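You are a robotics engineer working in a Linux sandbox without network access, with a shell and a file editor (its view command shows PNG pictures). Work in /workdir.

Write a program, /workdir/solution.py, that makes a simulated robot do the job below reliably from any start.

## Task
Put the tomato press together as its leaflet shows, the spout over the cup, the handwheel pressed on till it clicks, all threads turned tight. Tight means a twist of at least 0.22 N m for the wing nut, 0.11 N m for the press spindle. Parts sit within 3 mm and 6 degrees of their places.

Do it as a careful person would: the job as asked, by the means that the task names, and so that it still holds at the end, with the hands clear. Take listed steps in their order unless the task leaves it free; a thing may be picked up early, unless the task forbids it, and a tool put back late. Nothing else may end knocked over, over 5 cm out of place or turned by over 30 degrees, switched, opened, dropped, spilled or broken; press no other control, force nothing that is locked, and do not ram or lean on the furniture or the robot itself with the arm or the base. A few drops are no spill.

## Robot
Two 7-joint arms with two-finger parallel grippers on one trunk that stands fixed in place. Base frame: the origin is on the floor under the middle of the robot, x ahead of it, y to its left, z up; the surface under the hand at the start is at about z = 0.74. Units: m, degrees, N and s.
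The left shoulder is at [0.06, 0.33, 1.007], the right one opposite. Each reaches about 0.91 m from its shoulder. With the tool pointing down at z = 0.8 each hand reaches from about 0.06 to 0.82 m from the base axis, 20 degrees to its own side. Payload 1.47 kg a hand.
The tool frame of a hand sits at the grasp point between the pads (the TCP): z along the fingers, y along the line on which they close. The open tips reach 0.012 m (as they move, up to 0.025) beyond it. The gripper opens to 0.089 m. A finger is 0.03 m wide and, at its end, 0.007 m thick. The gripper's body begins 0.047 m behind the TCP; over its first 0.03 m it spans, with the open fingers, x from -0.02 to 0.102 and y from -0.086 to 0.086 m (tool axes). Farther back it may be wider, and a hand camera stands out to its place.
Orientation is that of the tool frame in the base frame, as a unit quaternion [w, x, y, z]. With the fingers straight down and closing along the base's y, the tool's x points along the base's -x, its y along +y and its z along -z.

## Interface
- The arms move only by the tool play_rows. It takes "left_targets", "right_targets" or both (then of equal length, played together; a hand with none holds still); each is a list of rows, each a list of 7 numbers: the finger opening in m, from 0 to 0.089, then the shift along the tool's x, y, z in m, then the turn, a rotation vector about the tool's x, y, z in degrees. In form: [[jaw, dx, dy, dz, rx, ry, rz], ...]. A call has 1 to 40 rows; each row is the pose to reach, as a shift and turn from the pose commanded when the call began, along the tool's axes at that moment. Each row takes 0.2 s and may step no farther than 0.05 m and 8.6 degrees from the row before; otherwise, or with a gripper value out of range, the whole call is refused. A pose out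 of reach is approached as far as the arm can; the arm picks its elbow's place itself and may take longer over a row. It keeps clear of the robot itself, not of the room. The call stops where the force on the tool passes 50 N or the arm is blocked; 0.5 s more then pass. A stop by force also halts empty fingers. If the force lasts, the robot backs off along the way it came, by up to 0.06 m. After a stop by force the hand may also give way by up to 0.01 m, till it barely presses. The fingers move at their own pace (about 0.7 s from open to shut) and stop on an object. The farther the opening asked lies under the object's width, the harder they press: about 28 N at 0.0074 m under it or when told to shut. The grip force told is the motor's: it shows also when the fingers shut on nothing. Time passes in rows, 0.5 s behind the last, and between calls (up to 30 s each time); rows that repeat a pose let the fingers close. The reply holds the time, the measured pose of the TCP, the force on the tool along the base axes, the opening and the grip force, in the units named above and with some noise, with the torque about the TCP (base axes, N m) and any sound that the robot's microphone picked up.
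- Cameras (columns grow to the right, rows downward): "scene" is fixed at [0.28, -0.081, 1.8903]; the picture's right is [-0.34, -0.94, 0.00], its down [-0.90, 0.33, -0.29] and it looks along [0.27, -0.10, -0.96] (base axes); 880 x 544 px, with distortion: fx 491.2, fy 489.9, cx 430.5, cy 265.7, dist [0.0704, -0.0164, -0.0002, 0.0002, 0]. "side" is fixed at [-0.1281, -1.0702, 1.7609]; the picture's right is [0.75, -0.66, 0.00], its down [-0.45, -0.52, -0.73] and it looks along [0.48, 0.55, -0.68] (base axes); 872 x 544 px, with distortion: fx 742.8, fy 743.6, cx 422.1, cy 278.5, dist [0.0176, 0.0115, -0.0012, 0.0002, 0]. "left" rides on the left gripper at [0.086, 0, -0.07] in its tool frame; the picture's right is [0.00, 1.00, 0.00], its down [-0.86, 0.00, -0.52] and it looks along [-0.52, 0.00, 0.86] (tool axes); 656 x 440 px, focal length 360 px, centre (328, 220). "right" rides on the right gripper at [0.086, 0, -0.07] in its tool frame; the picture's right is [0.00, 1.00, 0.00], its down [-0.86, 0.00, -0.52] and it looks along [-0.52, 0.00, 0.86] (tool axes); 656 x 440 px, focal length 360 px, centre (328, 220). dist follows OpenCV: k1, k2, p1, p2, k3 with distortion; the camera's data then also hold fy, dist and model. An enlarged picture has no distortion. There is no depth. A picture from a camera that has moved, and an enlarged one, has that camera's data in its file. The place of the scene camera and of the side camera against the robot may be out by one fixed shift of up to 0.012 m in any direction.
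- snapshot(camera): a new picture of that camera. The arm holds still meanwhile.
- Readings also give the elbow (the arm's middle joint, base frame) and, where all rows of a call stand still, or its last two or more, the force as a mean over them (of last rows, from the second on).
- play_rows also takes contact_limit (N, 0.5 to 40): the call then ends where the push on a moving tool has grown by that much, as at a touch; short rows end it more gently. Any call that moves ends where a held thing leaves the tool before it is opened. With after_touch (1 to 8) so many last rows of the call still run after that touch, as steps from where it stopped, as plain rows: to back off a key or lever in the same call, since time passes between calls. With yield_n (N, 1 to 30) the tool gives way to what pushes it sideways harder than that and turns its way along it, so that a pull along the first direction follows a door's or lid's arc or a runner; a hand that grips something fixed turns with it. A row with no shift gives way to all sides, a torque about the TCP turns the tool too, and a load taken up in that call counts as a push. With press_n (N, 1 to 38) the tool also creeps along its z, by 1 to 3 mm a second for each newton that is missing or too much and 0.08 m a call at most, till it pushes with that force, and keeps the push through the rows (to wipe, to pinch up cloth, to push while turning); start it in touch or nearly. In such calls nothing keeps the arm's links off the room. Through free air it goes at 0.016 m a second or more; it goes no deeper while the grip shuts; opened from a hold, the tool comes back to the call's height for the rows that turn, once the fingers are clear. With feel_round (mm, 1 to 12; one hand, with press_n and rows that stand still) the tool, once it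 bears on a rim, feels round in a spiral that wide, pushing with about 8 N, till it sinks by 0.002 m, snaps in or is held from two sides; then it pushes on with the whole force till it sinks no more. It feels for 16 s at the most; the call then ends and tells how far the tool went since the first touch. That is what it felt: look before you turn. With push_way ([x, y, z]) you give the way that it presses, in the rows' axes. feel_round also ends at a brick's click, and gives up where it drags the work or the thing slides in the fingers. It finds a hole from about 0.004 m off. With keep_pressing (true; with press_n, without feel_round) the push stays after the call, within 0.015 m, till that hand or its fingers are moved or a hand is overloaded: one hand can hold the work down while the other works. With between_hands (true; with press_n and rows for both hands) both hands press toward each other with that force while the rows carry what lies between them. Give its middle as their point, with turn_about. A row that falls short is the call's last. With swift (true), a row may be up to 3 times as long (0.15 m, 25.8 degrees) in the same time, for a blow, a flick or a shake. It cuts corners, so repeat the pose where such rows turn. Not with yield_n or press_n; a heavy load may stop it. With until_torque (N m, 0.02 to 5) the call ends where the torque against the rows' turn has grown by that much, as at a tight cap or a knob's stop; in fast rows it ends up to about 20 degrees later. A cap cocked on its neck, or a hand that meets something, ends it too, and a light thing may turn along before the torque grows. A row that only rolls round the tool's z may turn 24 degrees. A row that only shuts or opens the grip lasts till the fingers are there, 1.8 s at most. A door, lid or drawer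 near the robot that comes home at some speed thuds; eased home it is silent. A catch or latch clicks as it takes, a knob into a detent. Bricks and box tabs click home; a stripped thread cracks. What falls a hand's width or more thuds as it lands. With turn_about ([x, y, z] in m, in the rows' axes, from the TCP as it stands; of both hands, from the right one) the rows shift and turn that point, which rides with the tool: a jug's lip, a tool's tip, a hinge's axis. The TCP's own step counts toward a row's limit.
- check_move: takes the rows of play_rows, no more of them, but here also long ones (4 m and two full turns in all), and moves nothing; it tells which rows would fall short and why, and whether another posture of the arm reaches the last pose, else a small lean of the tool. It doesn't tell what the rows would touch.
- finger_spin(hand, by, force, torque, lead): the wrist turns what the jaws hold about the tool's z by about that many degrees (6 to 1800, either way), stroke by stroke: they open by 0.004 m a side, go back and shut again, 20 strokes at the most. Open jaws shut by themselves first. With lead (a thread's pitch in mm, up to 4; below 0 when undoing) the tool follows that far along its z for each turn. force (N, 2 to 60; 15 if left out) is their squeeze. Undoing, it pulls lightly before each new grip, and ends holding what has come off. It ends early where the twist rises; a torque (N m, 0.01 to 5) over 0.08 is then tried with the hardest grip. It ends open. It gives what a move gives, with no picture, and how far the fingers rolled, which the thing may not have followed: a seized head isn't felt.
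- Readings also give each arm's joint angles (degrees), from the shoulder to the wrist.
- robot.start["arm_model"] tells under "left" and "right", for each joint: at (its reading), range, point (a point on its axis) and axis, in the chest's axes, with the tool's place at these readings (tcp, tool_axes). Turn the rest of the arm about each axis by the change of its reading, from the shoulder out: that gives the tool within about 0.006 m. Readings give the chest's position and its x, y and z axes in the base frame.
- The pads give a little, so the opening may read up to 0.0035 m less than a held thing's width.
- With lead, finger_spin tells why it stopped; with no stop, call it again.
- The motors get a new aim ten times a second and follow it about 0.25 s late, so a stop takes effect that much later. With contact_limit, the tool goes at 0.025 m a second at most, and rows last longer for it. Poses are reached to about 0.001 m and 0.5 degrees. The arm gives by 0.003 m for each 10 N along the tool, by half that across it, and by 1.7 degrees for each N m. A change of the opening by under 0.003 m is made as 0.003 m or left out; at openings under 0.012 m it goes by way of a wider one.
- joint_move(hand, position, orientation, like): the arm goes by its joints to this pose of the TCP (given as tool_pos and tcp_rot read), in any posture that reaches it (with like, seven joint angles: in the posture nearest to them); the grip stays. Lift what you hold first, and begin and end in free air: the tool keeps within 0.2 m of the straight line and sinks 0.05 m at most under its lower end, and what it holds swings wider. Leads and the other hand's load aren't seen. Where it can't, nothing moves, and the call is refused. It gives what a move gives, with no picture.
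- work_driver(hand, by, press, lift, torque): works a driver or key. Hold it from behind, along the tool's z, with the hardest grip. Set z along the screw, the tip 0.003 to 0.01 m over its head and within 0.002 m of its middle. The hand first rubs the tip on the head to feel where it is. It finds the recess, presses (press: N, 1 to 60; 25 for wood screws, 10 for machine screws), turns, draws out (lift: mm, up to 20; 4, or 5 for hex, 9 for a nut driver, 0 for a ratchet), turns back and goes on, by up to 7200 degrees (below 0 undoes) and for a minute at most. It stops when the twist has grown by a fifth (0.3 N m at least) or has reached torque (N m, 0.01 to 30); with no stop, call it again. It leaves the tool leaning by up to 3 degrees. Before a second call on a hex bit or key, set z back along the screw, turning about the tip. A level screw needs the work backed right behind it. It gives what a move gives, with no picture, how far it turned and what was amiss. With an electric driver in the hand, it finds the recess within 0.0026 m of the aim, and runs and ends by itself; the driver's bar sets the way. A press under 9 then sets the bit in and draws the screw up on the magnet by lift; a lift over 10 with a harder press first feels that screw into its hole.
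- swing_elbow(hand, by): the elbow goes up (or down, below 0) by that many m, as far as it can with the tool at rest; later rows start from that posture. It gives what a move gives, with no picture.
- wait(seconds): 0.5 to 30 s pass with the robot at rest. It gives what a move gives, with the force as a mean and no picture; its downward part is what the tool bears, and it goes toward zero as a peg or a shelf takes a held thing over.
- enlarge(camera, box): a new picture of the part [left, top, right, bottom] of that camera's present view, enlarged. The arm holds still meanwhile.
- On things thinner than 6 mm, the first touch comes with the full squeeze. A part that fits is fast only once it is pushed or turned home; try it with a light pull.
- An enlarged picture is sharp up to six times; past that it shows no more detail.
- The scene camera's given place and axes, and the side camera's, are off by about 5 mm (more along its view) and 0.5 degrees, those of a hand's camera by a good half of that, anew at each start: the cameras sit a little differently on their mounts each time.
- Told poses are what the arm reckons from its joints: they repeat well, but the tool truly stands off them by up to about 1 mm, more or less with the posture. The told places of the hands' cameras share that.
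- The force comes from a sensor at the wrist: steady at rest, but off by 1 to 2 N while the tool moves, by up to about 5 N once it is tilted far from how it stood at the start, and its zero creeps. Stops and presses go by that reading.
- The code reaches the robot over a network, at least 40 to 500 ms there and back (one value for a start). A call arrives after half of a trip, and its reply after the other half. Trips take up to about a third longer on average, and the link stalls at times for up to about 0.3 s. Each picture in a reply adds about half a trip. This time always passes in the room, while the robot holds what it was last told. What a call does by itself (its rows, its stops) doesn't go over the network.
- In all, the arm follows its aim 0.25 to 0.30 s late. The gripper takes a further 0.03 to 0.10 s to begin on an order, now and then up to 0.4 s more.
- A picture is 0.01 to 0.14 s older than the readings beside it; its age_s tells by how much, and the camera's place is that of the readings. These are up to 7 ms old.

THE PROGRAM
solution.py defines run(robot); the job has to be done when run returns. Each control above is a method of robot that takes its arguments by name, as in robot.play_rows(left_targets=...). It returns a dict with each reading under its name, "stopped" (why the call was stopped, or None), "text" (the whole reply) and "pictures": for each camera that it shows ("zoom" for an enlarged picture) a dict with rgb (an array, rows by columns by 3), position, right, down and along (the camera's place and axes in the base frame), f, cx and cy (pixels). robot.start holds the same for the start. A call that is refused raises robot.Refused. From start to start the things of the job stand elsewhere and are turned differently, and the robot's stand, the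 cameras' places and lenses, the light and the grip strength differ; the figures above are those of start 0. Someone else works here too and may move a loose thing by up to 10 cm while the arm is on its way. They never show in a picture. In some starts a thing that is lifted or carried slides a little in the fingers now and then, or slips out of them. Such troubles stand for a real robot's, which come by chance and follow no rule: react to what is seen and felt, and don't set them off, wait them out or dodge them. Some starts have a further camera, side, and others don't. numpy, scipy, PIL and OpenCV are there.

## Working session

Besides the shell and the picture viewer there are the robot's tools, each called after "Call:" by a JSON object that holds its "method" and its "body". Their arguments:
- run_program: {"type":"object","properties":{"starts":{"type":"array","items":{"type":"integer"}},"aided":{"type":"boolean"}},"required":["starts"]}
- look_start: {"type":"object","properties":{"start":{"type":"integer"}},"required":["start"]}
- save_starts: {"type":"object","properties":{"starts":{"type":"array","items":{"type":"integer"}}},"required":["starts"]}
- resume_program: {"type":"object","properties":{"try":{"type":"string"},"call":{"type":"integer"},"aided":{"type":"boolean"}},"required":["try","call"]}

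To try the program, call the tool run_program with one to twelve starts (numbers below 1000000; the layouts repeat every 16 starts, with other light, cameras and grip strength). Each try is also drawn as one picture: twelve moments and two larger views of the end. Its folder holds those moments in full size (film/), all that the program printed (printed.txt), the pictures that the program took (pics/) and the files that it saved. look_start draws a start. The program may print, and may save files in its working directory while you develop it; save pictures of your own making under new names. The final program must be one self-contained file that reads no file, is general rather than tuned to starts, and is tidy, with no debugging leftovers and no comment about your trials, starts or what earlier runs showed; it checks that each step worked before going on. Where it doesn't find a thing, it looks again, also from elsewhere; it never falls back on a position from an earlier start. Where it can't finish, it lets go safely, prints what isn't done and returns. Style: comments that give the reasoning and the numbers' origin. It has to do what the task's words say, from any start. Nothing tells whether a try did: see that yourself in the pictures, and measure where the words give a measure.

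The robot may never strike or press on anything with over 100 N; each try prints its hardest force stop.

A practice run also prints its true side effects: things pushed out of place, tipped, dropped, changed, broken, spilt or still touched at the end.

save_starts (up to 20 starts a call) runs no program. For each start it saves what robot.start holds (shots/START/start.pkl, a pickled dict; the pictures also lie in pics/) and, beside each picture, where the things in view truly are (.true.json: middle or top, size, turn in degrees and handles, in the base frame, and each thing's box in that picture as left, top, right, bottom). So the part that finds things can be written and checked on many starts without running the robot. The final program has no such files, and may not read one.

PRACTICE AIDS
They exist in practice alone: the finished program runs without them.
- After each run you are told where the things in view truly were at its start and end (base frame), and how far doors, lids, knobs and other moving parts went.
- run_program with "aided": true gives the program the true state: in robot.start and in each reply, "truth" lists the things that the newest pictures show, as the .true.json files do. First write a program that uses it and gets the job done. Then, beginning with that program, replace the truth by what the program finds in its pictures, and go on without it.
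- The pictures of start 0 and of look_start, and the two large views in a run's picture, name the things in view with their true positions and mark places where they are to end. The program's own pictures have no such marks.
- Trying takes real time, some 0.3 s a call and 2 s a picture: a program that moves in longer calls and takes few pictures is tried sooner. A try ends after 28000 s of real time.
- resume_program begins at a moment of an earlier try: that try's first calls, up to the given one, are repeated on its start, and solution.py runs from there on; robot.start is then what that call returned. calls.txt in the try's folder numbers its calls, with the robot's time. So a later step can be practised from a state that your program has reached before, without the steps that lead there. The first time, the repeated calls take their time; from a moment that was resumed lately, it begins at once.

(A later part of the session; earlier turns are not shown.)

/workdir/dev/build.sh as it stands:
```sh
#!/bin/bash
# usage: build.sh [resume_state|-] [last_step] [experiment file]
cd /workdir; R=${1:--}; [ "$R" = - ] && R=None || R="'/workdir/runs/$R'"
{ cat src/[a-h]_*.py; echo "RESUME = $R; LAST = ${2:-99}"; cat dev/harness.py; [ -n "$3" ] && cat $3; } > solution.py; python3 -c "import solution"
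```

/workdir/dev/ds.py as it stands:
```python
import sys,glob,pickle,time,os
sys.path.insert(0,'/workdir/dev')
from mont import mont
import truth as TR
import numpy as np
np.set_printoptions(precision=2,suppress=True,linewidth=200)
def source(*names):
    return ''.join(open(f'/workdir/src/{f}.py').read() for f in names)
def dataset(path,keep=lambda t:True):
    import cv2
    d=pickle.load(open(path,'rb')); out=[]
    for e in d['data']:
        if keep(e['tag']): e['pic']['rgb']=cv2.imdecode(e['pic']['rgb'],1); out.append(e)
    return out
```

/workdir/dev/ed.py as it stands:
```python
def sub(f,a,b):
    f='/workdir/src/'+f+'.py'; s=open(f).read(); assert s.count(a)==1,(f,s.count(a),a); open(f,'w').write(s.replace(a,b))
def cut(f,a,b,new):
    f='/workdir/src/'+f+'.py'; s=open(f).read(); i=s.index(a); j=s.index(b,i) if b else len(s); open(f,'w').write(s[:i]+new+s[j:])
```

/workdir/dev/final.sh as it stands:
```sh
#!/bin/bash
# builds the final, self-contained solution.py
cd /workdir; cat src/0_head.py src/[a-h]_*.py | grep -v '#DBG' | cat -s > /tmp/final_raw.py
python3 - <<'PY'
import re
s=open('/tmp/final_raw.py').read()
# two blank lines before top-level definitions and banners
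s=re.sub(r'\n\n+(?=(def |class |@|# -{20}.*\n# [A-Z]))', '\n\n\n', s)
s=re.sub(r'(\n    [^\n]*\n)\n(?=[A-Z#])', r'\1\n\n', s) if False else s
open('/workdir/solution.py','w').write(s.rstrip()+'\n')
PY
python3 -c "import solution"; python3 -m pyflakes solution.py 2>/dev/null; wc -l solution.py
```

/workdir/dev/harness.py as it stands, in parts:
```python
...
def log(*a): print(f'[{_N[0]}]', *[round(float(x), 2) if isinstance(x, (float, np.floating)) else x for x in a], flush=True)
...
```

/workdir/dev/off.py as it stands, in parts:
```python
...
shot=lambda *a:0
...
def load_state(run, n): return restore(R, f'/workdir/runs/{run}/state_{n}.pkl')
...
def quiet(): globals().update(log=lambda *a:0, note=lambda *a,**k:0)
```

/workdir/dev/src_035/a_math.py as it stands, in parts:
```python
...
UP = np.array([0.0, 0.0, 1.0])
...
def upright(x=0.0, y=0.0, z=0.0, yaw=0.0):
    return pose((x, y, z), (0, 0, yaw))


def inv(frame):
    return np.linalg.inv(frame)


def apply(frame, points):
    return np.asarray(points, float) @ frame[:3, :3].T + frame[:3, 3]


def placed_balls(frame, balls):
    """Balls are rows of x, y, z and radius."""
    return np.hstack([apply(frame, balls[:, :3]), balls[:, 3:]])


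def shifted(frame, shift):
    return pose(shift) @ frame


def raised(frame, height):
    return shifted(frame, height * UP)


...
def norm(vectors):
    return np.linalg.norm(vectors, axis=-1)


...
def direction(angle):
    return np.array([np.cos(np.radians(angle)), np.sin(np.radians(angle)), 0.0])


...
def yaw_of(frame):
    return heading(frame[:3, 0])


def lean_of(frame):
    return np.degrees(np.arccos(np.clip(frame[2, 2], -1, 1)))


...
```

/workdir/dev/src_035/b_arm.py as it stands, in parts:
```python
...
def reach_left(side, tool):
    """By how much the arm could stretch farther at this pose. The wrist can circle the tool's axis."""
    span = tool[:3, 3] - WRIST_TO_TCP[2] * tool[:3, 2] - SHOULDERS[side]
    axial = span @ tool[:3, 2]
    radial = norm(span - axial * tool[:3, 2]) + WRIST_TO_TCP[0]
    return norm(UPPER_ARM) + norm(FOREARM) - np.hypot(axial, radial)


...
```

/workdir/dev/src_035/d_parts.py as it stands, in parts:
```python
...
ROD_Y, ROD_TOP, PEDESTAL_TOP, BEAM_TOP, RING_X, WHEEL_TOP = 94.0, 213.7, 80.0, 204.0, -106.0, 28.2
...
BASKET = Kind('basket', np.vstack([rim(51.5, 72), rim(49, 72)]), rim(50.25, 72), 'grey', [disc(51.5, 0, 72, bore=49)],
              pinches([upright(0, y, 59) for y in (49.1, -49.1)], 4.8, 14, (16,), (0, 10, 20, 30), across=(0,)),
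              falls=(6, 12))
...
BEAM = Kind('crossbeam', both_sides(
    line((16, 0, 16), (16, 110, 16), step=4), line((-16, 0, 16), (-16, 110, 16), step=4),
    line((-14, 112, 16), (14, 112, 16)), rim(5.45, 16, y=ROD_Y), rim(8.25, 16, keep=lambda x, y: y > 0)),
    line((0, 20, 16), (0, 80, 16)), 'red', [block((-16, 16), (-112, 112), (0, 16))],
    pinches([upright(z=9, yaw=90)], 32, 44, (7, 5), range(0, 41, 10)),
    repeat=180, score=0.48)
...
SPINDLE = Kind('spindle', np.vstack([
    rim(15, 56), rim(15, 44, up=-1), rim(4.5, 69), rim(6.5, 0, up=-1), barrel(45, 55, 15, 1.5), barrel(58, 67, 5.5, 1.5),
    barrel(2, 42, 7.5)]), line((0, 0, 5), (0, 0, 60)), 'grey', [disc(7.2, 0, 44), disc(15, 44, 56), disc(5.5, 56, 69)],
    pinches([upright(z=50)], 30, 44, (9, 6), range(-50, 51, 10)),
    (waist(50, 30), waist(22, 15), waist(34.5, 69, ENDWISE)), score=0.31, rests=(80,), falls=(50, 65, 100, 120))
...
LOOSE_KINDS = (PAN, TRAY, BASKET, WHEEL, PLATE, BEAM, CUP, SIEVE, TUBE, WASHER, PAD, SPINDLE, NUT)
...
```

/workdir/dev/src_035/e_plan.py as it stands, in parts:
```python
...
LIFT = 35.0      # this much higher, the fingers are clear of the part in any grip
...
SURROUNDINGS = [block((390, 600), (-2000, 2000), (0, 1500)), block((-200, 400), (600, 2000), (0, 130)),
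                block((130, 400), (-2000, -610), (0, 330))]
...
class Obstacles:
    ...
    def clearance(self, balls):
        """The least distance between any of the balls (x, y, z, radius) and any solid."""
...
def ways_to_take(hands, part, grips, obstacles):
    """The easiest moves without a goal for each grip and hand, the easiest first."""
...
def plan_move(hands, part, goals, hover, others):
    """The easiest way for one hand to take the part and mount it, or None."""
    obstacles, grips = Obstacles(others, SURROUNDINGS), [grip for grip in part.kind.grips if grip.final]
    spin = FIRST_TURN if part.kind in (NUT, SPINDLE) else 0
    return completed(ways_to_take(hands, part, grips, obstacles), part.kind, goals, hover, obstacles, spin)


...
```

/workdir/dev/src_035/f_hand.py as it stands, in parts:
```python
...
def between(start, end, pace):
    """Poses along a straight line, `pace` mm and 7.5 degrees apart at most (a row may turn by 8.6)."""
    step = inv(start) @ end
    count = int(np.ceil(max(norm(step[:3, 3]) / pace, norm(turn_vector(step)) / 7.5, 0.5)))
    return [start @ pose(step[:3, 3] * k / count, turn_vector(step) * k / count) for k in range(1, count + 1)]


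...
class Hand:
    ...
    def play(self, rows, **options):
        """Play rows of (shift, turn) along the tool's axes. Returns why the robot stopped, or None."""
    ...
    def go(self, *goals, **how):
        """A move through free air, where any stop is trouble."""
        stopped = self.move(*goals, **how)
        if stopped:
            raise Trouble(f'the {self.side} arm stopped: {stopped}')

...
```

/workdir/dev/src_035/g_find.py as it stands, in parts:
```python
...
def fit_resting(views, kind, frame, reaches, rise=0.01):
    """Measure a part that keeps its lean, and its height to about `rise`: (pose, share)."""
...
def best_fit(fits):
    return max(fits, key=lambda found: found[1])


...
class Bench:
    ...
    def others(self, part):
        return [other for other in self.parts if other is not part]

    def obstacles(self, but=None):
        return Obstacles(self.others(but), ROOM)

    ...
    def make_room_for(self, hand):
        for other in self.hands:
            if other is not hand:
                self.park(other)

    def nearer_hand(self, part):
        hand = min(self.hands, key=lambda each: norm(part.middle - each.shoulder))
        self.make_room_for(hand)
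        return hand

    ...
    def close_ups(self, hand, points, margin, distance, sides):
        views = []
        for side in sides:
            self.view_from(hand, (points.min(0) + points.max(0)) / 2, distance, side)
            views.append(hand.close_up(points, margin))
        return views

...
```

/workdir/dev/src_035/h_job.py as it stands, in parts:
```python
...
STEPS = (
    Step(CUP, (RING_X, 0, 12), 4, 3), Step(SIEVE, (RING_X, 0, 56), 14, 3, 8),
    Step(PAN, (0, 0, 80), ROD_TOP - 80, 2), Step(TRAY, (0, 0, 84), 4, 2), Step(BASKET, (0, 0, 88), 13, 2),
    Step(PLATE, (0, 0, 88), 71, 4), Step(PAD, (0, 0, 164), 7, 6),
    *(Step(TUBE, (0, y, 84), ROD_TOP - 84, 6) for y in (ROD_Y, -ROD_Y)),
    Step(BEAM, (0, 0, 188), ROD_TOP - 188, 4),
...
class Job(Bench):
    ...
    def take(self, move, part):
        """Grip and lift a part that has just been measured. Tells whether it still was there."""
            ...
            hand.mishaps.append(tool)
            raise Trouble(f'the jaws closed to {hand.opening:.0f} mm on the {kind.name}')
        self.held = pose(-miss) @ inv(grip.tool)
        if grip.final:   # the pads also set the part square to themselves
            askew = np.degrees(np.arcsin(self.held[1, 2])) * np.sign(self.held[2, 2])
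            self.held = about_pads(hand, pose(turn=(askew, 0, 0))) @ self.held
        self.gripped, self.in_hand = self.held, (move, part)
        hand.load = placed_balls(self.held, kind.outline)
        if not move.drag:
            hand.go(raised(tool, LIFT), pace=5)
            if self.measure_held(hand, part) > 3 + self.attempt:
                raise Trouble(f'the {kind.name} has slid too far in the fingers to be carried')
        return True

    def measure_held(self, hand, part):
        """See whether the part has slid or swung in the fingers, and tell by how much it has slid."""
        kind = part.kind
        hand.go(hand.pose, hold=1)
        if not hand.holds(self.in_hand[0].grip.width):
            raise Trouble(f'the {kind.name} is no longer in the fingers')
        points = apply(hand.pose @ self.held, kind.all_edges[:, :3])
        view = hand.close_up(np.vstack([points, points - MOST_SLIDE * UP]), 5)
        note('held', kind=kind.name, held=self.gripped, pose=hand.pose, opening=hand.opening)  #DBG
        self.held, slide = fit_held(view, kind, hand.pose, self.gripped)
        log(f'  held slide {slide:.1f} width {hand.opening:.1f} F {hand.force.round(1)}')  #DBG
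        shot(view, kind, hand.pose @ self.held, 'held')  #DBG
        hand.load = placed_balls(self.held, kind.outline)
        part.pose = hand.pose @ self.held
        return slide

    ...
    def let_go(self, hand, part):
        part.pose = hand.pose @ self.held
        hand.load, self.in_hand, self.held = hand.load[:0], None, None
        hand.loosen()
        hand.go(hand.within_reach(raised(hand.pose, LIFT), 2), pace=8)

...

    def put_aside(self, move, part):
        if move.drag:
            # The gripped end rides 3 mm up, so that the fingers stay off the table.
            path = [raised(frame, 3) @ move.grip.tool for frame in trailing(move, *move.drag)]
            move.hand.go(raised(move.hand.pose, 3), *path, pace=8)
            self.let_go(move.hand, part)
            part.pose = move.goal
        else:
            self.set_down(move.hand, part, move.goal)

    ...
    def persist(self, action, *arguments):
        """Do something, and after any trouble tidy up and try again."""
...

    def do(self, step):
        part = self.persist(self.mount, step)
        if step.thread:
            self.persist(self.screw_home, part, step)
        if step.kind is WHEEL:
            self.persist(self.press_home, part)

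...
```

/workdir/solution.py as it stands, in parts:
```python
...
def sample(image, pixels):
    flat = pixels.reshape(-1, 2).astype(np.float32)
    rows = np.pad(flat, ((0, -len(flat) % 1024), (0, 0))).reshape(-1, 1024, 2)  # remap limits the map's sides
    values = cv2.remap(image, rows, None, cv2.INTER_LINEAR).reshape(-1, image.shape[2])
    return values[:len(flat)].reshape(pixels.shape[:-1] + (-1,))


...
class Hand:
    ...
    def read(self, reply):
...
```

```bash
cd /workdir; cat src/0_head.py src/a_math.py src/b_arm.py src/c_vision.py
```

```text
"""Put the tomato press together as its leaflet shows, with two arms and their hand cameras.

The base of the press is found first. It serves as the frame for everything else, and as the target
on which each hand's camera is calibrated. An overview then finds the loose parts.
Each step measures its part from close by, plans a hand and a grip, checks the part in the fingers,
lowers it by feel and looks whether it sits. Threads are tightened by the measured torque and the
handwheel is pressed till it is heard to snap. After any trouble the hands are freed, the base
and the part are looked for again and the step is repeated.
"""
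import contextlib
import functools
import itertools
from dataclasses import dataclass, field

import cv2
import numpy as np
from scipy.spatial.transform import Rotation

# ---------------------------------------------------------------------------------------------
# Poses. All lengths are in mm and all angles in degrees. The frame is the robot's base frame
# raised to the table's nominal height, so z is the height over the table. A pose is a 4x4 matrix.
# ---------------------------------------------------------------------------------------------
TABLE_Z = 740.0
UP = np.array([0.0, 0.0, 1.0])


def from_metres(point):
    return np.asarray(point, float) * 1000 - TABLE_Z * UP


def pose(position=(0, 0, 0), turn=(0, 0, 0)):
    """A pose from a position and a rotation vector or matrix."""
    result = np.eye(4)
    result[:3, 3] = position
    result[:3, :3] = turn if np.ndim(turn) == 2 else Rotation.from_rotvec(turn, degrees=True).as_matrix()
    return result


def upright(x=0.0, y=0.0, z=0.0, yaw=0.0):
    return pose((x, y, z), (0, 0, yaw))


def inv(frame):
    return np.linalg.inv(frame)


def apply(frame, points):
    return np.asarray(points, float) @ frame[:3, :3].T + frame[:3, 3]


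def placed_balls(frame, balls):
    """Balls are rows of x, y, z and radius."""
    return np.hstack([apply(frame, balls[:, :3]), balls[:, 3:]])


def shifted(frame, shift):
    return pose(shift) @ frame


def raised(frame, height):
    return shifted(frame, height * UP)


def turn_vector(matrix):
    return Rotation.from_matrix(matrix[:3, :3]).as_rotvec(degrees=True)


def norm(vectors):
    return np.linalg.norm(vectors, axis=-1)


def unit(vectors):
    return vectors / (norm(vectors)[..., None] + 1e-12)


def heading(vector):
    return np.degrees(np.arctan2(vector[1], vector[0]))


def direction(angle):
    return np.array([np.cos(np.radians(angle)), np.sin(np.radians(angle)), 0.0])


def wrap(angle):
    return (angle + 180) % 360 - 180


def yaw_of(frame):
    return heading(frame[:3, 0])


def lean_of(frame):
    return np.degrees(np.arccos(np.clip(frame[2, 2], -1, 1)))


def tool_turn(yaw, tilt=0.0):
    """Fingers down with the camera on the side `yaw`, then tipped toward that side by `tilt`."""
    return upright(yaw=yaw) @ pose(turn=(0, -tilt, 0)) @ pose(turn=(180, 0, 0))


# ---------------------------------------------------------------------------------------------
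# The arm. Link lengths and joint ranges are those of robot.start["arm_model"]; the left arm's
# readings count the odd joints the other way round.
# ---------------------------------------------------------------------------------------------
SHOULDERS = {'left': np.array([60.0, 330, 267]), 'right': np.array([60.0, -330, 267])}
JOINT_SIGNS = {'left': np.array([-1, 1, -1, 1, -1, 1, -1]), 'right': np.ones(7)}
JOINT_LOW = np.array([-173, -114, -173, -1, -173, -93, -173])
JOINT_HIGH = np.array([173, 116, 173, 179, 173, 176, 173])
UPPER_ARM, FOREARM = np.array([52.5, 0, 293]), np.array([-77.5, 0, 342.5])
WRIST_TO_TCP = np.array([-76, 0, 246.8])
TOOL_FLIP = np.diag([-1.0, -1, 1])


def about(axis, radians):
    radians = np.asarray(radians)
    return Rotation.from_rotvec(radians[..., None] * np.eye(3)['xyz'.index(axis)]).as_matrix()


def forward(side, joints):
    """The poses of the forearm, at the elbow, and of the wrist for these joint readings."""
    q = np.radians(joints * JOINT_SIGNS[side])
    upper = about('z', q[0]) @ about('y', q[1]) @ about('z', q[2])
    lower = pose(SHOULDERS[side] + upper @ UPPER_ARM, upper @ about('y', q[3]))
    fork = lower @ pose(FOREARM, about('z', q[4]))
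    return lower, fork, fork @ pose(turn=about('y', q[5]))


def reach_left(side, tool):
    """By how much the arm could stretch farther at this pose. The wrist can circle the tool's axis."""
    span = tool[:3, 3] - WRIST_TO_TCP[2] * tool[:3, 2] - SHOULDERS[side]
    axial = span @ tool[:3, 2]
    radial = norm(span - axial * tool[:3, 2]) + WRIST_TO_TCP[0]
    return norm(UPPER_ARM) + norm(FOREARM) - np.hypot(axial, radial)


def posture(side, tool):
    """Joint readings for the pose with the elbow as nearly on top as may be, or None.

    For each value of the last joint the wrist's place is known, and the rest follows in closed form."""
    q7 = np.radians(np.arange(-172, 173, 2.0))
    last = tool[:3, :3] @ TOOL_FLIP @ about('z', -q7)
    span = tool[:3, 3] - last @ WRIST_TO_TCP - SHOULDERS[side]
    bend = (norm(span) ** 2 - norm(UPPER_ARM) ** 2 - norm(FOREARM) ** 2) / (2 * norm(UPPER_ARM) * norm(FOREARM))
    q4 = np.arccos(np.clip(bend, -1, 1)) + np.arctan2(*UPPER_ARM[::2]) - np.arctan2(*FOREARM[::2])
    in_lower, in_last = about('y', -q4) @ UPPER_ARM + FOREARM, np.einsum('nji,nj->ni', last, span)
    sine = -in_last[:, 1] / in_lower[:, 0]
    q5 = np.arcsin(np.clip(sine, -1, 1))
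    q6 = np.arctan2(in_lower[:, 0] * np.cos(q5), in_lower[:, 2]) - np.arctan2(in_last[:, 0], in_last[:, 2])
    upper = last @ about('y', -q6) @ about('z', -q5) @ about('y', -q4)
    options = []
    for sign in (1, -1):
        q1 = np.arctan2(sign * upper[:, 1, 2], sign * upper[:, 0, 2])
        q2 = sign * np.arccos(np.clip(upper[:, 2, 2], -1, 1))
        q3 = np.arctan2(sign * upper[:, 2, 1], -sign * upper[:, 2, 0])
        joints = wrap(np.degrees(np.stack([q1, q2, q3, q4, q5, q6, q7], 1))) * JOINT_SIGNS[side]
        options.extend(joints[(bend < 1) & (abs(sine) < 1) & ((joints > JOINT_LOW) & (joints < JOINT_HIGH)).all(1)])
    if not options:
        return None
    options = np.array(options)
    twist = ((options[:, [0, 2, 4]] / (120, 60, 60)) ** 2).sum(1) + (np.maximum(abs(options[:, 6]) - 140, 0) / 30) ** 2
    return options[twist.argmin()] if twist.min() < 4 else None


def tip_length(opening):
    """How far the finger tips stand beyond the TCP: 12 mm when open, swinging out on 55 mm links."""
    return np.sqrt(55 ** 2 - (opening / 2 - 9) ** 2) - 30.04


@functools.cache
def gripper_balls(opening, reach):
    """The gripper as balls (x, y, z, radius) in the tool frame, with its finger tips at z = `reach`."""
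    pad, balls = opening / 2, []
    for side in (1, -1):
        # The finger is a plate of 30 x 40 x 7 mm with a rib on its back; thin links lead to the knuckle.
        for behind, x in itertools.product((1, 8, 16, 24, 32, 39), (-14, -7, 0, 7, 14)):
            back = 11 if abs(x) < 8 and behind > 1 else 6
            balls += [(x, side * (pad + y), reach - behind, 1) for y in (1, back)]
        balls += [(0, side * (pad + y), reach - behind, 8) for y, behind in ((8, 44), (10, 56), (18, 50))]
        balls += [(x, side * (pad + y), reach - behind, 9.5) for y, behind in ((26, 57), (34, 66), (35, 78), (20, 86))
                  for x in (-5, 5)]
    for z, x, y in itertools.product((-57, -75, -95, -115, -135), (-1, 1), range(-40, 41, 16)):
        balls.append((x * (13 - (z + 57) * 0.18), y, z, 10))
    balls += [(-41, 0, z, 18) for z in (-107, -91)]                        # the box opposite the camera
    balls += [(87, 0, -78, 21), (70, 0, -95, 9), (58, 0, -103, 9), (46, 0, -111, 9)]  # the camera and its stalk
    balls += [(0, 0, z, 44) for z in range(-160, -270, -25)]               # flange and wrist housing
    return np.array(balls, float)


def arm_balls(side, joints):
    """Forearm and wrist as balls. The forearm's last link bows out to the arm's own side to carry the wrist."""
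    lower, fork, wrist = forward(side, joints)
    bow = np.array([(0, 0, -160, 44), (0, 22, -120, 44), (0, 45, -80, 42), (0, 58, -40, 42), (0, 58, 0, 42), (0, 25, 0, 42)])
    return np.vstack([placed_balls(lower, np.array([(0, 0, 0, 70), *((FOREARM[0], 0, z, 50) for z in range(0, 161, 40))])),
                      placed_balls(fork, bow * (1, 1 if side == 'left' else -1, 1, 1)),
                      placed_balls(wrist, np.array([(x, 0, 0, 46) for x in (0, -38, WRIST_TO_TCP[0])]))])


# ---------------------------------------------------------------------------------------------
# Vision. Bare metal mirrors the table, so colour blobs do not outline the parts; their rims do.
# A part is a list of edge samples. It is found by correlating these with the edge directions in
# pictures rectified to each rim's height, and measured by pulling the samples onto the edges.
# ---------------------------------------------------------------------------------------------
CAMERA_MOUNT = pose((86.4, 0, -69.8), (0, -31.13, 0)) @ upright(yaw=90)


def sample(image, pixels):
    flat = pixels.reshape(-1, 2).astype(np.float32)
    rows = np.pad(flat, ((0, -len(flat) % 1024), (0, 0))).reshape(-1, 1024, 2)  # remap limits the map's sides
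    values = cv2.remap(image, rows, None, cv2.INTER_LINEAR).reshape(-1, image.shape[2])
    return values[:len(flat)].reshape(pixels.shape[:-1] + (-1,))


def edges_seen_from(eye, edges, frame):
    """Points and tangents of the samples that face the eye; those of round sides move out to the outline."""
    points = apply(frame, edges[:, :3])
    tangents, *faces = (edges[:, k:k + 3] @ frame[:3, :3].T for k in (3, 6, 9))
    toward = unit(eye - points)
    # What is seen within 10 or 15 degrees of edge-on would crowd many samples onto a few pixels.
    facing = np.maximum(*((face * toward).sum(1) - 0.17 * norm(face) for face in faces)) >= 0
    facing &= abs((tangents * toward).sum(1)) < 0.966
    return (points + edges[:, 12:] * unit(np.cross(tangents, toward)))[facing], tangents[facing]


class View:
    """One picture of a hand's camera."""

    def __init__(self, picture, hand):
        self.hand, self.opening = hand, hand.opening
        axes = Rotation.from_matrix(np.array([picture['right'], picture['down'], picture['along']]).T)
        # The picture's axes are told more finely than the tool's, but its place is told in a frame up to
        # 1 mm off that of the tool readings, so it is taken from those. The arm is at rest.
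        tool = pose(hand.told[:3, 3], axes.as_matrix() @ CAMERA_MOUNT[:3, :3].T)
        self.told = tool @ CAMERA_MOUNT
        self.off = from_metres(picture['position']) - self.told[:3, 3]  #DBG
        self.focal = picture['f']
        self.rgb = picture['rgb']
        self.centre = np.array([picture['cx'], picture['cy']]) - 0.5
        self.size = np.array(self.rgb.shape[1::-1])

    @property
    @functools.lru_cache(8)
    def colour(self):
        """Logarithms make contrast independent of the light. Channels: brightness, red over green and
        blue over green; the last two count double, as grey steel and wood differ mostly in hue."""
        logs = np.log(cv2.GaussianBlur(self.rgb.astype(np.float32), (0, 0), 0.7) + 12)
        return logs @ np.array([[0.3, 0.5, 0.2], [2, -2, 0], [0, -2, 2]], np.float32).T

    @property
    def camera(self):
        return self.hand.to_world @ self.told @ self.hand.mount_error

    def project(self, points):
        local = apply(inv(self.camera), points)
        return local[..., :2] / np.maximum(local[..., 2:], 1) * self.focal + self.centre

    def shows(self, points, margin=3):
        """Which points lie inside the picture and are not behind a finger."""
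        pixels = self.project(points)
        inside = ((pixels > margin) & (pixels < self.size - 1 - margin)).all(-1)
        to_tool = CAMERA_MOUNT @ inv(self.hand.to_world @ self.told)
        eye, ends = apply(to_tool, self.camera[:3, 3]), apply(to_tool, points)
        tip = tip_length(self.opening)
        # The camera looks between the fingers. A ray is cut if it meets a finger or a knuckle in one of
        # these planes beside the gap: (distance from the pad, start of the finger behind its tip).
        for beside, behind in ((0, -2), (4, -2), (8, -2), (14, 18), (24, 40), (34, 50), (45, 62)):
            aside = ends[..., 1] - eye[1]
            share = (self.opening / 2 + beside - np.sign(aside) * eye[1]) / np.maximum(abs(aside), 1e-6)
            hit = eye + share[..., None] * (ends - eye)
            inside &= ~((share < 0.99) & (abs(hit[..., 0]) < 18) & (hit[..., 2] < tip - behind))
        return inside

    def edge_points(self, edges, frame):
        """Points and tangents of the samples that this picture would show of a part at `frame`."""
        points, tangents = edges_seen_from(self.camera[:3, 3], edges, frame)
        shown = self.shows(points)
        return points[shown], tangents[shown]

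    def nearest_edges(self, points, tangents, reach):
        """For each sample the pixel of the best edge within `reach` mm, its normal and a weight of 0 to 1."""
        pixels = self.project(points)
        along = unit(self.project(points + 0.1 * tangents) - pixels)
        normals = along[:, ::-1] * (1, -1)
        scale = self.focal / np.maximum(norm(points - self.camera[:3, 3]), 30)
        span = max(reach * np.median(scale), 1.5)
        offsets = np.arange(-np.ceil(2 * span) - 2, np.ceil(2 * span) + 3) / 2
        line = pixels[:, None] + offsets[:, None] * normals[:, None]
        before, after = (sample(self.colour, line + side * along[:, None]) for side in (-1.2, 1.2))
        profile = (before + after + sample(self.colour, line)) / 3
        strength = norm(profile[:, 2:] - profile[:, :-2])
        offsets = offsets[1:-1]
        left, middle, right = strength[:, :-2], strength[:, 1:-1], strength[:, 2:]
        clear = np.maximum(middle - norm(after - before)[:, 2:-2] / 2.4, 0)  # crossing edges do not count
        weights = clear ** 2 / (clear ** 2 + 0.03 ** 2)                      # 0.03 per pixel: well over the grain
        merit = (middle >= np.maximum(left, right)) * weights * clear ** 0.3 * np.exp(-(offsets[1:-1] / span) ** 2)
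        best = np.arange(len(points)), merit.argmax(1)
        vertex = 0.25 * (left - right)[best] / np.minimum((left + right - 2 * middle)[best], -1e-9)
        found = pixels + (offsets[1:-1][best[1]] + np.clip(vertex, -0.25, 0.25))[:, None] * normals
        return found, normals / scale[:, None], weights[best] * (merit[best] > 0)


def fit(views, edges, frame_for, spread, reaches=(2.0, 1.2, 0.7, 0.5, 0.4), known=()):
    """Pull a model onto the pictures' edges.

    `frame_for(x)` gives the part's pose for the unknowns x, which start at zero and are expected within `spread`.
    Where they bear on the camera, things of `known` place count too, each as (view, edges in the world frame).
    Returns the pose and the share of the visible samples that lie on an edge."""
    x, spread, share = np.zeros(len(spread)), np.asarray(spread, float), 0.0
    for reach in reaches:
        matches, frame = [], frame_for(x)
        for view, samples, moves in (*((view, edges, True) for view in views), *((*each, False) for each in known)):
            points, tangents = view.edge_points(samples, frame if moves else np.eye(4))
            if len(points):
                matches.append((view, moves, points, *view.nearest_edges(points, tangents, reach)))
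        if sum(len(match[2]) for match in matches) < 15:
            return frame, 0.0

        def misses(unknowns):
            motion = frame_for(unknowns) @ inv(frame)
            return np.concatenate([((view.project(apply(motion, points) if moves else points) - found) * normals).sum(1)
                                   for view, moves, points, found, normals, _ in matches])

        weights, miss = np.concatenate([match[5] for match in matches]), misses(x)
        slopes = np.stack([(misses(x + 0.01 * step) - miss) / 0.01 for step in np.eye(len(x))], 1)
        change = np.zeros(len(x))
        for _ in range(4):
            # Neighbouring samples share their errors, so each counts as a measurement good to 1 mm only.
            trust = weights / (1 + ((miss + slopes @ change) / (0.4 * reach)) ** 2) ** 2
            change = np.linalg.solve(slopes.T * trust @ slopes + np.diag(spread ** -2),
                                     -slopes.T * trust @ miss - x / spread ** 2)
        x = x + change
        share = np.mean(weights * (abs(miss + slopes @ change) < max(0.5, reach)))
    return frame_for(x), share


class Sweep:
    """Edge directions over a window of the table, pooled from several views, for any height.

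    An edge is sharp only at its true height, where all the views agree on it. Directions are kept
    as complex numbers of twice their angle, so grain and wood streaks cancel round a closed rim."""

    def __init__(self, views, middle, half, cell):
        self.cell, self.planes, self.sources = cell, {}, []
        self.corner = np.asarray(middle[:2]) - half
        self.shape = tuple((2 * np.broadcast_to(half, 2) / cell).astype(int))
        for view in views:
            shrink = min(1.0, 1.3 * view.camera[2, 3] / view.focal / cell)
            image = cv2.resize(view.colour, None, fx=shrink, fy=shrink, interpolation=cv2.INTER_AREA)
            lens = np.array([[view.focal, 0, view.centre[0] + 0.5], [0, view.focal, view.centre[1] + 0.5], [0, 0, 1]])
            lens = np.array([[shrink, 0, -0.5], [0, shrink, -0.5], [0, 0, 1]]) @ lens
            pixels = np.stack(np.meshgrid(*map(np.arange, image.shape[1::-1]), [1]), -1)[:, :, 0]
            rays = pixels[::2, ::2] @ np.linalg.inv(lens).T
            # Steep views count most: in flat ones the parts hide their own rims and each other.
            steep = (unit(rays) @ view.camera[2, :3]) ** 4
            weight = view.shows(apply(view.camera, 300 * rays)) * (steep + 0.02)
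            weight = cv2.resize(weight, image.shape[1::-1], interpolation=cv2.INTER_NEAREST)
            self.sources.append((np.dstack([image, weight.astype(np.float32)]), lens @ inv(view.camera)[:3]))

    def plane(self, z):
        if z not in self.planes:
            total, count = np.zeros(self.shape, np.complex64), np.zeros(self.shape, np.float32)
            to_table = np.array([[0, self.cell, self.corner[0]], [self.cell, 0, self.corner[1]], [0, 0, z], [0, 0, 1]])
            for image, projection in self.sources:
                flat = cv2.warpPerspective(image, projection @ to_table, self.shape[::-1], flags=cv2.WARP_INVERSE_MAP + 1)
                shown = cv2.erode(flat[..., 3], np.ones((5, 5)))
                left, top, width, height = cv2.boundingRect((shown > 0).astype(np.uint8))
                if width:
                    box = np.s_[top:top + height, left:left + width]
                    dx, dy = (cv2.Sobel(flat[box], -1, *order, scale=1 / 8)[..., :3] for order in ((0, 1), (1, 0)))
                    doubled = ((dx + 1j * dy) ** 2).sum(-1)
                    total[box] += shown[box] * doubled / (abs(doubled) + 0.04 ** 2)
                    count[box] += shown[box]
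            mean = 127 * total / (count + 0.02)
            self.planes[z] = np.round([mean.real, mean.imag]).astype(np.int8)
        return self.planes[z]

    def scores(self, edges, frame):
        """For each cell, how well the part fits when shifted from `frame` to there: -1 to 1."""
        points, tangents = edges_seen_from(1e4 * UP, edges, frame)
        weights = -(tangents[:, 0] - 1j * tangents[:, 1]) ** 2
        heights = np.round(points[:, 2] / 3) * 3
        total = np.zeros(self.shape, np.float32)
        rows, columns = self.shape
        for (i, j), z, weight in zip(np.round(points[:, :2] / self.cell).astype(int), heights, weights):
            if abs(i) < rows and abs(j) < columns:
                real, imaginary = self.plane(z)[:, max(i, 0):rows + min(i, 0), max(j, 0):columns + min(j, 0)]
                total[max(-i, 0):rows + min(-i, 0), max(-j, 0):columns + min(-j, 0)] += cv2.addWeighted(
                    real, weight.real, imaginary, -weight.imag, 0, dtype=cv2.CV_32F)
        return total / float(127 * abs(weights).sum())

    def peaks(self, edges, frames, count, apart):
        """The best (score, pose) pairs over all the window and all of `frames`, at least `apart` mm apart."""
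        best, which, found = np.full(self.shape, -1, np.float32), np.zeros(self.shape, int), []
        for index, frame in enumerate(frames):
            scores = self.scores(edges, frame)
            which[scores > best] = index
            np.maximum(best, scores, out=best)
        for _ in range(count):
            i, j = np.unravel_index(best.argmax(), best.shape)
            place = (*(self.corner + self.cell * np.array([i, j])), 0)
            found.append((best[i, j], shifted(frames[which[i, j]], place)))
            cv2.circle(best, (int(j), int(i)), int(apart / self.cell), -1, -1)
        return found
```

```bash
cd /workdir/dev; cat ed.py; cat > p.py <<'E'
from ed import *
sub('h_job', """        if not move.drag:
            hand.go(raised(tool, LIFT), pace=5)
""", """        if not move.drag:
            shift = self.way_out(hand, part)
            if shift.any():
                log('  sidestep', shift.round(1))  #DBG
                hand.go(raised(tool, 5), raised(shifted(tool, shift), 5), pace=3)
                move.start = shifted(move.start, shift)
            hand.go(raised(shifted(tool, shift), LIFT), pace=5)
""")
sub('h_job', """    def measure_held(self, hand, part):
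""", """    def way_out(self, hand, part):
        \"\"\"The pan overhangs what lies beside the press. Returns the shift, if any, that a part just
        gripped has to make at 5 mm off the table, so as to rise past the press with 6 mm to spare.\"\"\"
        low, balls, around = raised(hand.pose, 5), hand.balls(), self.obstacles(part)
        press = Obstacles([other for other in self.parts if other.mounted and other.kind in LOOSE_KINDS], SURROUNDINGS)

        def room(obstacles, start, way):
            return obstacles.clearance(np.vstack([placed_balls(tool, balls) for tool in between(start, shifted(start, way), 4)]))

        def merit(shift):
            return min(6, room(press, shifted(low, shift), ROD_TOP * UP)) - norm(shift) / 10

        shifts = [0 * UP]
        if merit(0 * UP) < 5:
            least = min(3, room(around, low, 0 * UP)) - 0.5
            shifts += [shift for shift in (step * direction(angle) for step in (6, 12, 22, 35) for angle in range(0, 360, 45))
                       if room(around, low, shift) > least and hand.reach_left(shifted(low, shift + LIFT * UP)) > 2]
        return max(shifts, key=merit)

    def measure_held(self, hand, part):
""")
sub('h_job', """    def put_aside(self, move, part):
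""", """    def centre_basket(self):
        \"\"\"Pan, tray and basket have 4 mm of play together, and a knock may have taken it up. If so, draw the
        basket back by its wall. It goes a little past the middle, as the tray and the plate follow with some play.\"\"\"
        part = next(part for part in self.parts if part.kind is BASKET)
        goal = upright(*next(step.place for step in STEPS if step.kind is BASKET))
        for _ in range(3):
            views = self.close_ups(self.nearer_hand(part), apply(goal, BASKET.edges[:, :3]), 10, 175, (-70, 70))
            frame, share = best_fit(fit_resting(views, BASKET, shifted(goal, 3 * direction(angle)), (2, 1.5, 1, 0.7, 0.4))
                                    for angle in range(0, 360, 45))
            log(f'  basket share {share:.2f} at {frame[:3, 3].round(1)}')  #DBG
            shot(views[-1], BASKET, frame, 'done')  #DBG
            part.pose = frame if share > 0.35 else goal   # the beam hides a third of the rim
            miss = (part.pose - goal)[:3, 3] * (1, 1, 0)
            takes = norm(miss) > 2 and ways_to_take(self.hands, part, BASKET.grips, Obstacles(self.others(part), SURROUNDINGS))
            if not takes:
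                return
            move, hand = takes[0], takes[0].hand
            move.drag = norm(miss), 0
            self.make_room_for(hand)
            if self.take(move, part):
                hand.move(shifted(hand.pose, -1.4 * miss), shifted(hand.pose, -miss), pace=0.8, hold=2, contact_limit=15)
                log(f'  drawn {(hand.pose @ self.held)[:3, 3].round(1)} F {hand.force}')  #DBG
                self.let_go(hand, part)

    def put_aside(self, move, part):
""")
sub('h_job', """    def do(self, step):
""", """    def do(self, step):
        if step.kind is SPINDLE:   # it will clamp the plate and the tray where they are
            self.persist(self.centre_basket)
""")
E
python3 p.py; cat > t30.py <<'E'
from off import *; quiet()
import time
job,st=load_state('035_start116',14)
part=next(p for p in job.parts if p.kind is BASKET); part.pose=upright(-4,1,88)
for t in ways_to_take(job.hands, part, BASKET.grips, Obstacles(job.others(part), SURROUNDINGS)): print(t.hand.side,round(t.cost,2),(t.start@t.grip.tool)[:3,3].round(),180-lean_of(t.start@t.grip.tool), yaw_of(t.start@t.grip.tool))
job,st=load_state('035_start116',9)
part=next(p for p in job.parts if p.kind is BEAM); part.pose=upright(92.9,-112.1,0)
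mv=plan_move(job.hands,part,[upright(0,0,188)],35,job.others(part)); h=mv.hand
h.told=inv(h.to_world)@mv.start@mv.grip.tool; h.opening=32; h.load=placed_balls(inv(mv.grip.tool),BEAM.outline)
t=time.time(); print(job.way_out(h,part),time.time()-t)
E
python3 t30.py
```

```text
def sub(f,a,b):
    f='/workdir/src/'+f+'.py'; s=open(f).read(); assert s.count(a)==1,(f,s.count(a),a); open(f,'w').write(s.replace(a,b))
def cut(f,a,b,new):
    f='/workdir/src/'+f+'.py'; s=open(f).read(); i=s.index(a); j=s.index(b,i) if b else len(s); open(f,'w').write(s[:i]+new+s[j:])
[6. 0. 0.] 0.7569155693054199
```

```bash
cd /workdir/dev; cat > p.py <<'E'
from ed import *
cut('h_job', "    def centre_basket(self):", "    def put_aside(self, move, part):", "")
sub('h_job', """        if step.kind is SPINDLE:   # it will clamp the plate and the tray where they are
            self.persist(self.centre_basket)
""", "")
E
python3 p.py; cd ..; diff -r dev/src_035 src; dev/build.sh 035_start116/state_9.pkl 9
```

```text
diff -r dev/src_035/h_job.py src/h_job.py
121c121,126
<             hand.go(raised(tool, LIFT), pace=5)
---
>             shift = self.way_out(hand, part)
>             if shift.any():
>                 log('  sidestep', shift.round(1))  #DBG
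>                 hand.go(raised(tool, 5), raised(shifted(tool, shift), 5), pace=3)
>                 move.start = shifted(move.start, shift)
>             hand.go(raised(shifted(tool, shift), LIFT), pace=5)
124a130,148
> 
>     def way_out(self, hand, part):
>         """The pan overhangs what lies beside the press. Returns the shift, if any, that a part just
>         gripped has to make at 5 mm off the table, so as to rise past the press with 6 mm to spare."""
>         low, balls, around = raised(hand.pose, 5), hand.balls(), self.obstacles(part)
>         press = Obstacles([other for other in self.parts if other.mounted and other.kind in LOOSE_KINDS], SURROUNDINGS)
> 
>         def room(obstacles, start, way):
>             return obstacles.clearance(np.vstack([placed_balls(tool, balls) for tool in between(start, shifted(start, way), 4)]))
> 
>         def merit(shift):
>             return min(6, room(press, shifted(low, shift), ROD_TOP * UP)) - norm(shift) / 10
> 
>         shifts = [0 * UP]
>         if merit(0 * UP) < 5:
>             least = min(3, room(around, low, 0 * UP)) - 0.5
>             shifts += [shift for shift in (step * direction(angle) for step in (6, 12, 22, 35) for angle in range(0, 360, 45))
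>                        if room(around, low, shift) > least and hand.reach_left(shifted(low, shift + LIFT * UP)) > 2]
>         return max(shifts, key=merit)
```

Call:
{"method": "resume_program", "body": {"try": "035_start116", "call": 562}}

```text
start 116: the program ran to its end; ended at 1567 s after 77 calls; force stops 0; side effects: none; picture: runs/036_start116/film.png
truly, at the start (base frame, m): juice cup middle [0.423, -0.065, 0.77], turned 63.0 degrees; seed sieve middle [0.363, 0.07, 0.75], turned -51.0 degrees; juice pan middle [0.648, 0.053, 0.751], turned -81.0 degrees; drain tray middle [0.623, 0.253, 0.749], turned -174.0 degrees; press basket middle [0.369, -0.254, 0.776], turned -165.0 degrees; pressing plate middle [0.669, -0.42, 0.781], turned -93.0 degrees; thrust pad middle [0.547, -0.448, 0.749], turned 166.0 degrees; spacer tube middle [0.606, -0.531, 0.814], turned -91.0 degrees; washer middle [0.536, -0.53, 0.772], turned -91.0 degrees; spacer tube middle [0.663, -0.532, 0.814], turned -91.0 degrees; washer middle [0.535, -0.584, 0.772], turned -91.0 degrees; crossbeam middle [0.731, -0.24, 0.748], turned -102.0 degrees; wing nut middle [0.311, -0.557, 0.751], turned 59.0 degrees; wing nut middle [0.755, -0.503, 0.751], turned 21.0 degrees; press spindle middle [0.36, -0.493, 0.753], turned 149.0 degrees; handwheel middle [0.899, -0.367, 0.754], turned 125.0 degrees
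truly, at the end (base frame, m): juice cup middle [0.515, -0.235, 0.782], turned 35.0 degrees; seed sieve middle [0.515, -0.236, 0.806], turned -119.0 degrees; juice pan middle [0.609, -0.234, 0.831], turned -90.0 degrees; drain tray middle [0.621, -0.234, 0.833], turned -114.0 degrees; press basket middle [0.62, -0.234, 0.864], turned -162.0 degrees; pressing plate middle [0.62, -0.235, 0.869], turned -70.0 degrees; thrust pad middle [0.62, -0.235, 0.913], turned -146.0 degrees; spacer tube middle [0.62, -0.141, 0.876], turned -58.0 degrees; washer middle [0.536, -0.53, 0.772], turned -91.0 degrees; spacer tube middle [0.62, -0.329, 0.876], turned -78.0 degrees; washer middle [0.535, -0.584, 0.772], turned -91.0 degrees; crossbeam middle [0.62, -0.236, 0.936], turned 90.0 degrees; wing nut middle [0.311, -0.557, 0.751], turned 59.0 degrees; wing nut middle [0.755, -0.503, 0.751], turned 21.0 degrees; press spindle middle [0.36, -0.493, 0.753], turned 149.0 degrees; handwheel middle [0.899, -0.367, 0.754], turned 125.0 degrees
```

```bash
cd /workdir; grep -v -E 'travel|start ' runs/036_start116/log.txt | cut -c1-150
```

```text
[562] STATE 9 call 562 t 1375/1375 cpu 1 real 855 MB 85
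[572]   seen crossbeam share 0.91 moved by [0.5 0.3 0. ] lean 0.0 foot [110.7  -5.5  -0. ]
[572]  plan crossbeam right cost 3.2 tilt 11/11 at [  2. -92.  30.] goal [  93. -123.   -0.] lean 0
[576]   low look share 0.87 shift [-0.2  0.3 -0. ]
[582]   gripped 32.8 G 24.6 (want 32) miss [0.1 0.  0.4] force [-1.2 -0.2  0.4]
[595]     crossbeam score 0.95 at [  93. -115.   16.] lean 0
[595]     crossbeam score 0.48 at [  97. -209.   16.] lean 0
[595]     crossbeam score 0.43 at [ 91. -77.  16.] lean 0
[595]     crossbeam score 0.42 at [  95. -157.   16.] lean 0
[595]     crossbeam score 0.37 at [  95. -163.   27.] lean 0
[595]     crossbeam score 0.33 at [  97. -209.   27.] lean 0
[595]   seen crossbeam share 0.84 moved by [-0.2  7.5  0. ] lean 0.0 foot [  92.8 -115.9   -0. ]
[595]  plan crossbeam right cost 1.7 tilt 0/0 at [-0.  0. 27.] goal [  0.   0. 188.] lean 0
[600]   low look share 0.94 shift [-0.3 -0.5 -0. ]
[601]   elbow 18 -> 17.66 [-1.2 46.6 -0.8 76.4  0.7 57.3 85.1] [-2.69 46.7   1.24 76.28 -1.09 57.36 86.  ]
[609]   gripped 31.9 G 27.2 (want 32) miss [-0.2 -0.  -0.2] force [-1.4 -0.6  0.4]
[609]   sidestep [12.  0.  0.]
[613]   held slide 0.9 width 31.9 F [-0.4 -0.2 -4.2]
[617]   held slide 5.3 width 31.9 F [-0.2 -0.4 -4.4]
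[621]   down -> [ 0.1  0.4 12.8] entry 25.7 F [0.  0.3 2. ] stopped in row 18 (right hand): the force on the tool changed by as mu
[623]   held slide 4.1 width 31.9 F [-0.3  0.  -2.8]
[624]   rub 1.0 -> [-0.7  0.3 13.7] F [-1.   1.4  7.5] aim [-0.9  0.5] None
[625]   down -> [-1.2  0.3 13.7] entry 25.7 F [1.2 1.3 3.3] stopped in row 4 (right hand): the force on the tool changed by as muc
[626]   rub 1.0 -> [-0.8  0.5 13.6] F [-0.5  0.6  7.4] aim [-0.9  0.6] None
[627]   down -> [-1.1  0.5 13.6] entry 25.7 F [0.7 0.5 2.7] stopped in row 4 (right hand): the force on the tool changed by as muc
[628]   rub 1.6 -> [ 0.2  0.3 10.9] F [ 0.   0.6 -0.1] aim [-0.9  0.6] None
[629]   down -> [-0.6  0.4 -0.8] entry 25.7 F [1.2 0.5 1.5] stopped in row 13 (right hand): the force on the tool changed by as mu
[639]  mounted crossbeam share 0.71 off [-0.7 -0.7 -1.2] yaw 0.2
[639] STATE 10 call 639 t 1375/1566 cpu 8 real 1033 MB 166
[639] END real 1032.57 cpu 7.75
```

```bash
cd /workdir/dev; cat > p.py <<'E'
from ed import *
sub('c_vision', """        line = pixels[:, None] + offsets[:, None] * normals[:, None]
        before, after = (sample(self.colour, line + side * along[:, None]) for side in (-1.2, 1.2))
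        profile = (before + after + sample(self.colour, line)) / 3
""", """        across = pixels[:, None] + offsets[:, None] * normals[:, None]
        before, after = (sample(self.colour, across + side * along[:, None]) for side in (-1.2, 1.2))
        profile = (before + after + sample(self.colour, across)) / 3
""")
sub('b_arm', '''"""The poses of the forearm, at the elbow, and of the wrist for these joint readings."""''', '''"""The poses of the forearm at the elbow, of its last link and of the wrist for these joint readings."""''')
E
python3 p.py; cd ..; dev/final.sh; python3 -m pycodestyle --max-line-length=130 solution.py 2>&1 | head; python3 - <<'E'
import ast,re,builtins
s=open('/workdir/solution.py').read()
print(max(len(l) for l in s.splitlines()), sum(len(l)>120 for l in s.splitlines()))
t=ast.parse(s)
names=[n.id for n in ast.walk(t) if isinstance(n,ast.Name) and isinstance(n.ctx,ast.Load)]
attrs=[n.attr for n in ast.walk(t) if isinstance(n,ast.Attribute) and isinstance(n.ctx,ast.Load)]
defs=[n.name for n in ast.walk(t) if isinstance(n,(ast.FunctionDef,ast.ClassDef))]
stores={n.id for n in ast.walk(t) if isinstance(n,ast.Name) and isinstance(n.ctx,ast.Store)}
args={a.arg for n in ast.walk(t) if isinstance(n,ast.arguments) for a in n.args+n.kwonlyargs+[x for x in (n.vararg,n.kwarg) if x]}
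print('unused defs',[d for d in defs if d not in names and d not in attrs and not d.startswith('__')])
print('undefined',{n for n in names if n not in stores and n not in defs and n not in args and not hasattr(builtins,n)})
print('unused attrs',{n.attr for n in ast.walk(t) if isinstance(n,ast.Attribute) and isinstance(n.ctx,ast.Store)}-set(attrs))
for f in ast.walk(t):
    if isinstance(f,ast.FunctionDef):
        st={n.id for n in ast.walk(f) if isinstance(n,ast.Name) and isinstance(n.ctx,ast.Store)}|{a.arg for a in f.args.args}
        ld={n.id for n in ast.walk(f) if isinstance(n,ast.Name) and isinstance(n.ctx,ast.Load)}
        u=st-ld-{'_','self'}
        if u: print(f.name,u)
print('unused globals',[n.id for a in t.body if isinstance(a,ast.Assign) for x in a.targets for n in ast.walk(x) if isinstance(n,ast.Name) and n.id not in names])
L=s.splitlines()
for i,l in enumerate(L):
    if re.match(r'(def |class |@)',l) and not L[i-1].startswith('@') and not(L[i-1]==''==L[i-2]): print('blank before',i+1,l[:50],'|',L[i-1][:40])
    if re.match(r'[A-Z#]',l) and L[i-1]=='' and L[i-2].startswith(' ') : print('blank after',i+1,l[:50])
E
grep -n -i -E 'DBG|\blog\(|shot\(|note\(|trial|\brun [0-9]|start [0-9]|earlier' solution.py
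```

```text
1913 solution.py
python3.13: No module named pycodestyle
129 28
unused defs ['run']
undefined {'contextlib', 'functools', 'field', 'dataclass', 'Rotation', 'cv2', 'trouble', 'itertools', 'np'}
unused attrs set()
easiest {'kind'}
find_base {'share'}
insert {'stopped'}
unused globals []
blank after 550 BASE = Kind('base', np.vstack([
blank after 575 # A part that has fallen over is taken with the ha
blank before 1498 @dataclass | # --------------------------------------
blank after 1516 # The leaflet's order. Heights follow from the par
245:        logs = np.log(cv2.GaussianBlur(self.rgb.astype(np.float32), (0, 0), 0.7) + 12)
1155:            return View(self.robot.snapshot(camera=self.side)['pictures'][self.side], self)
```

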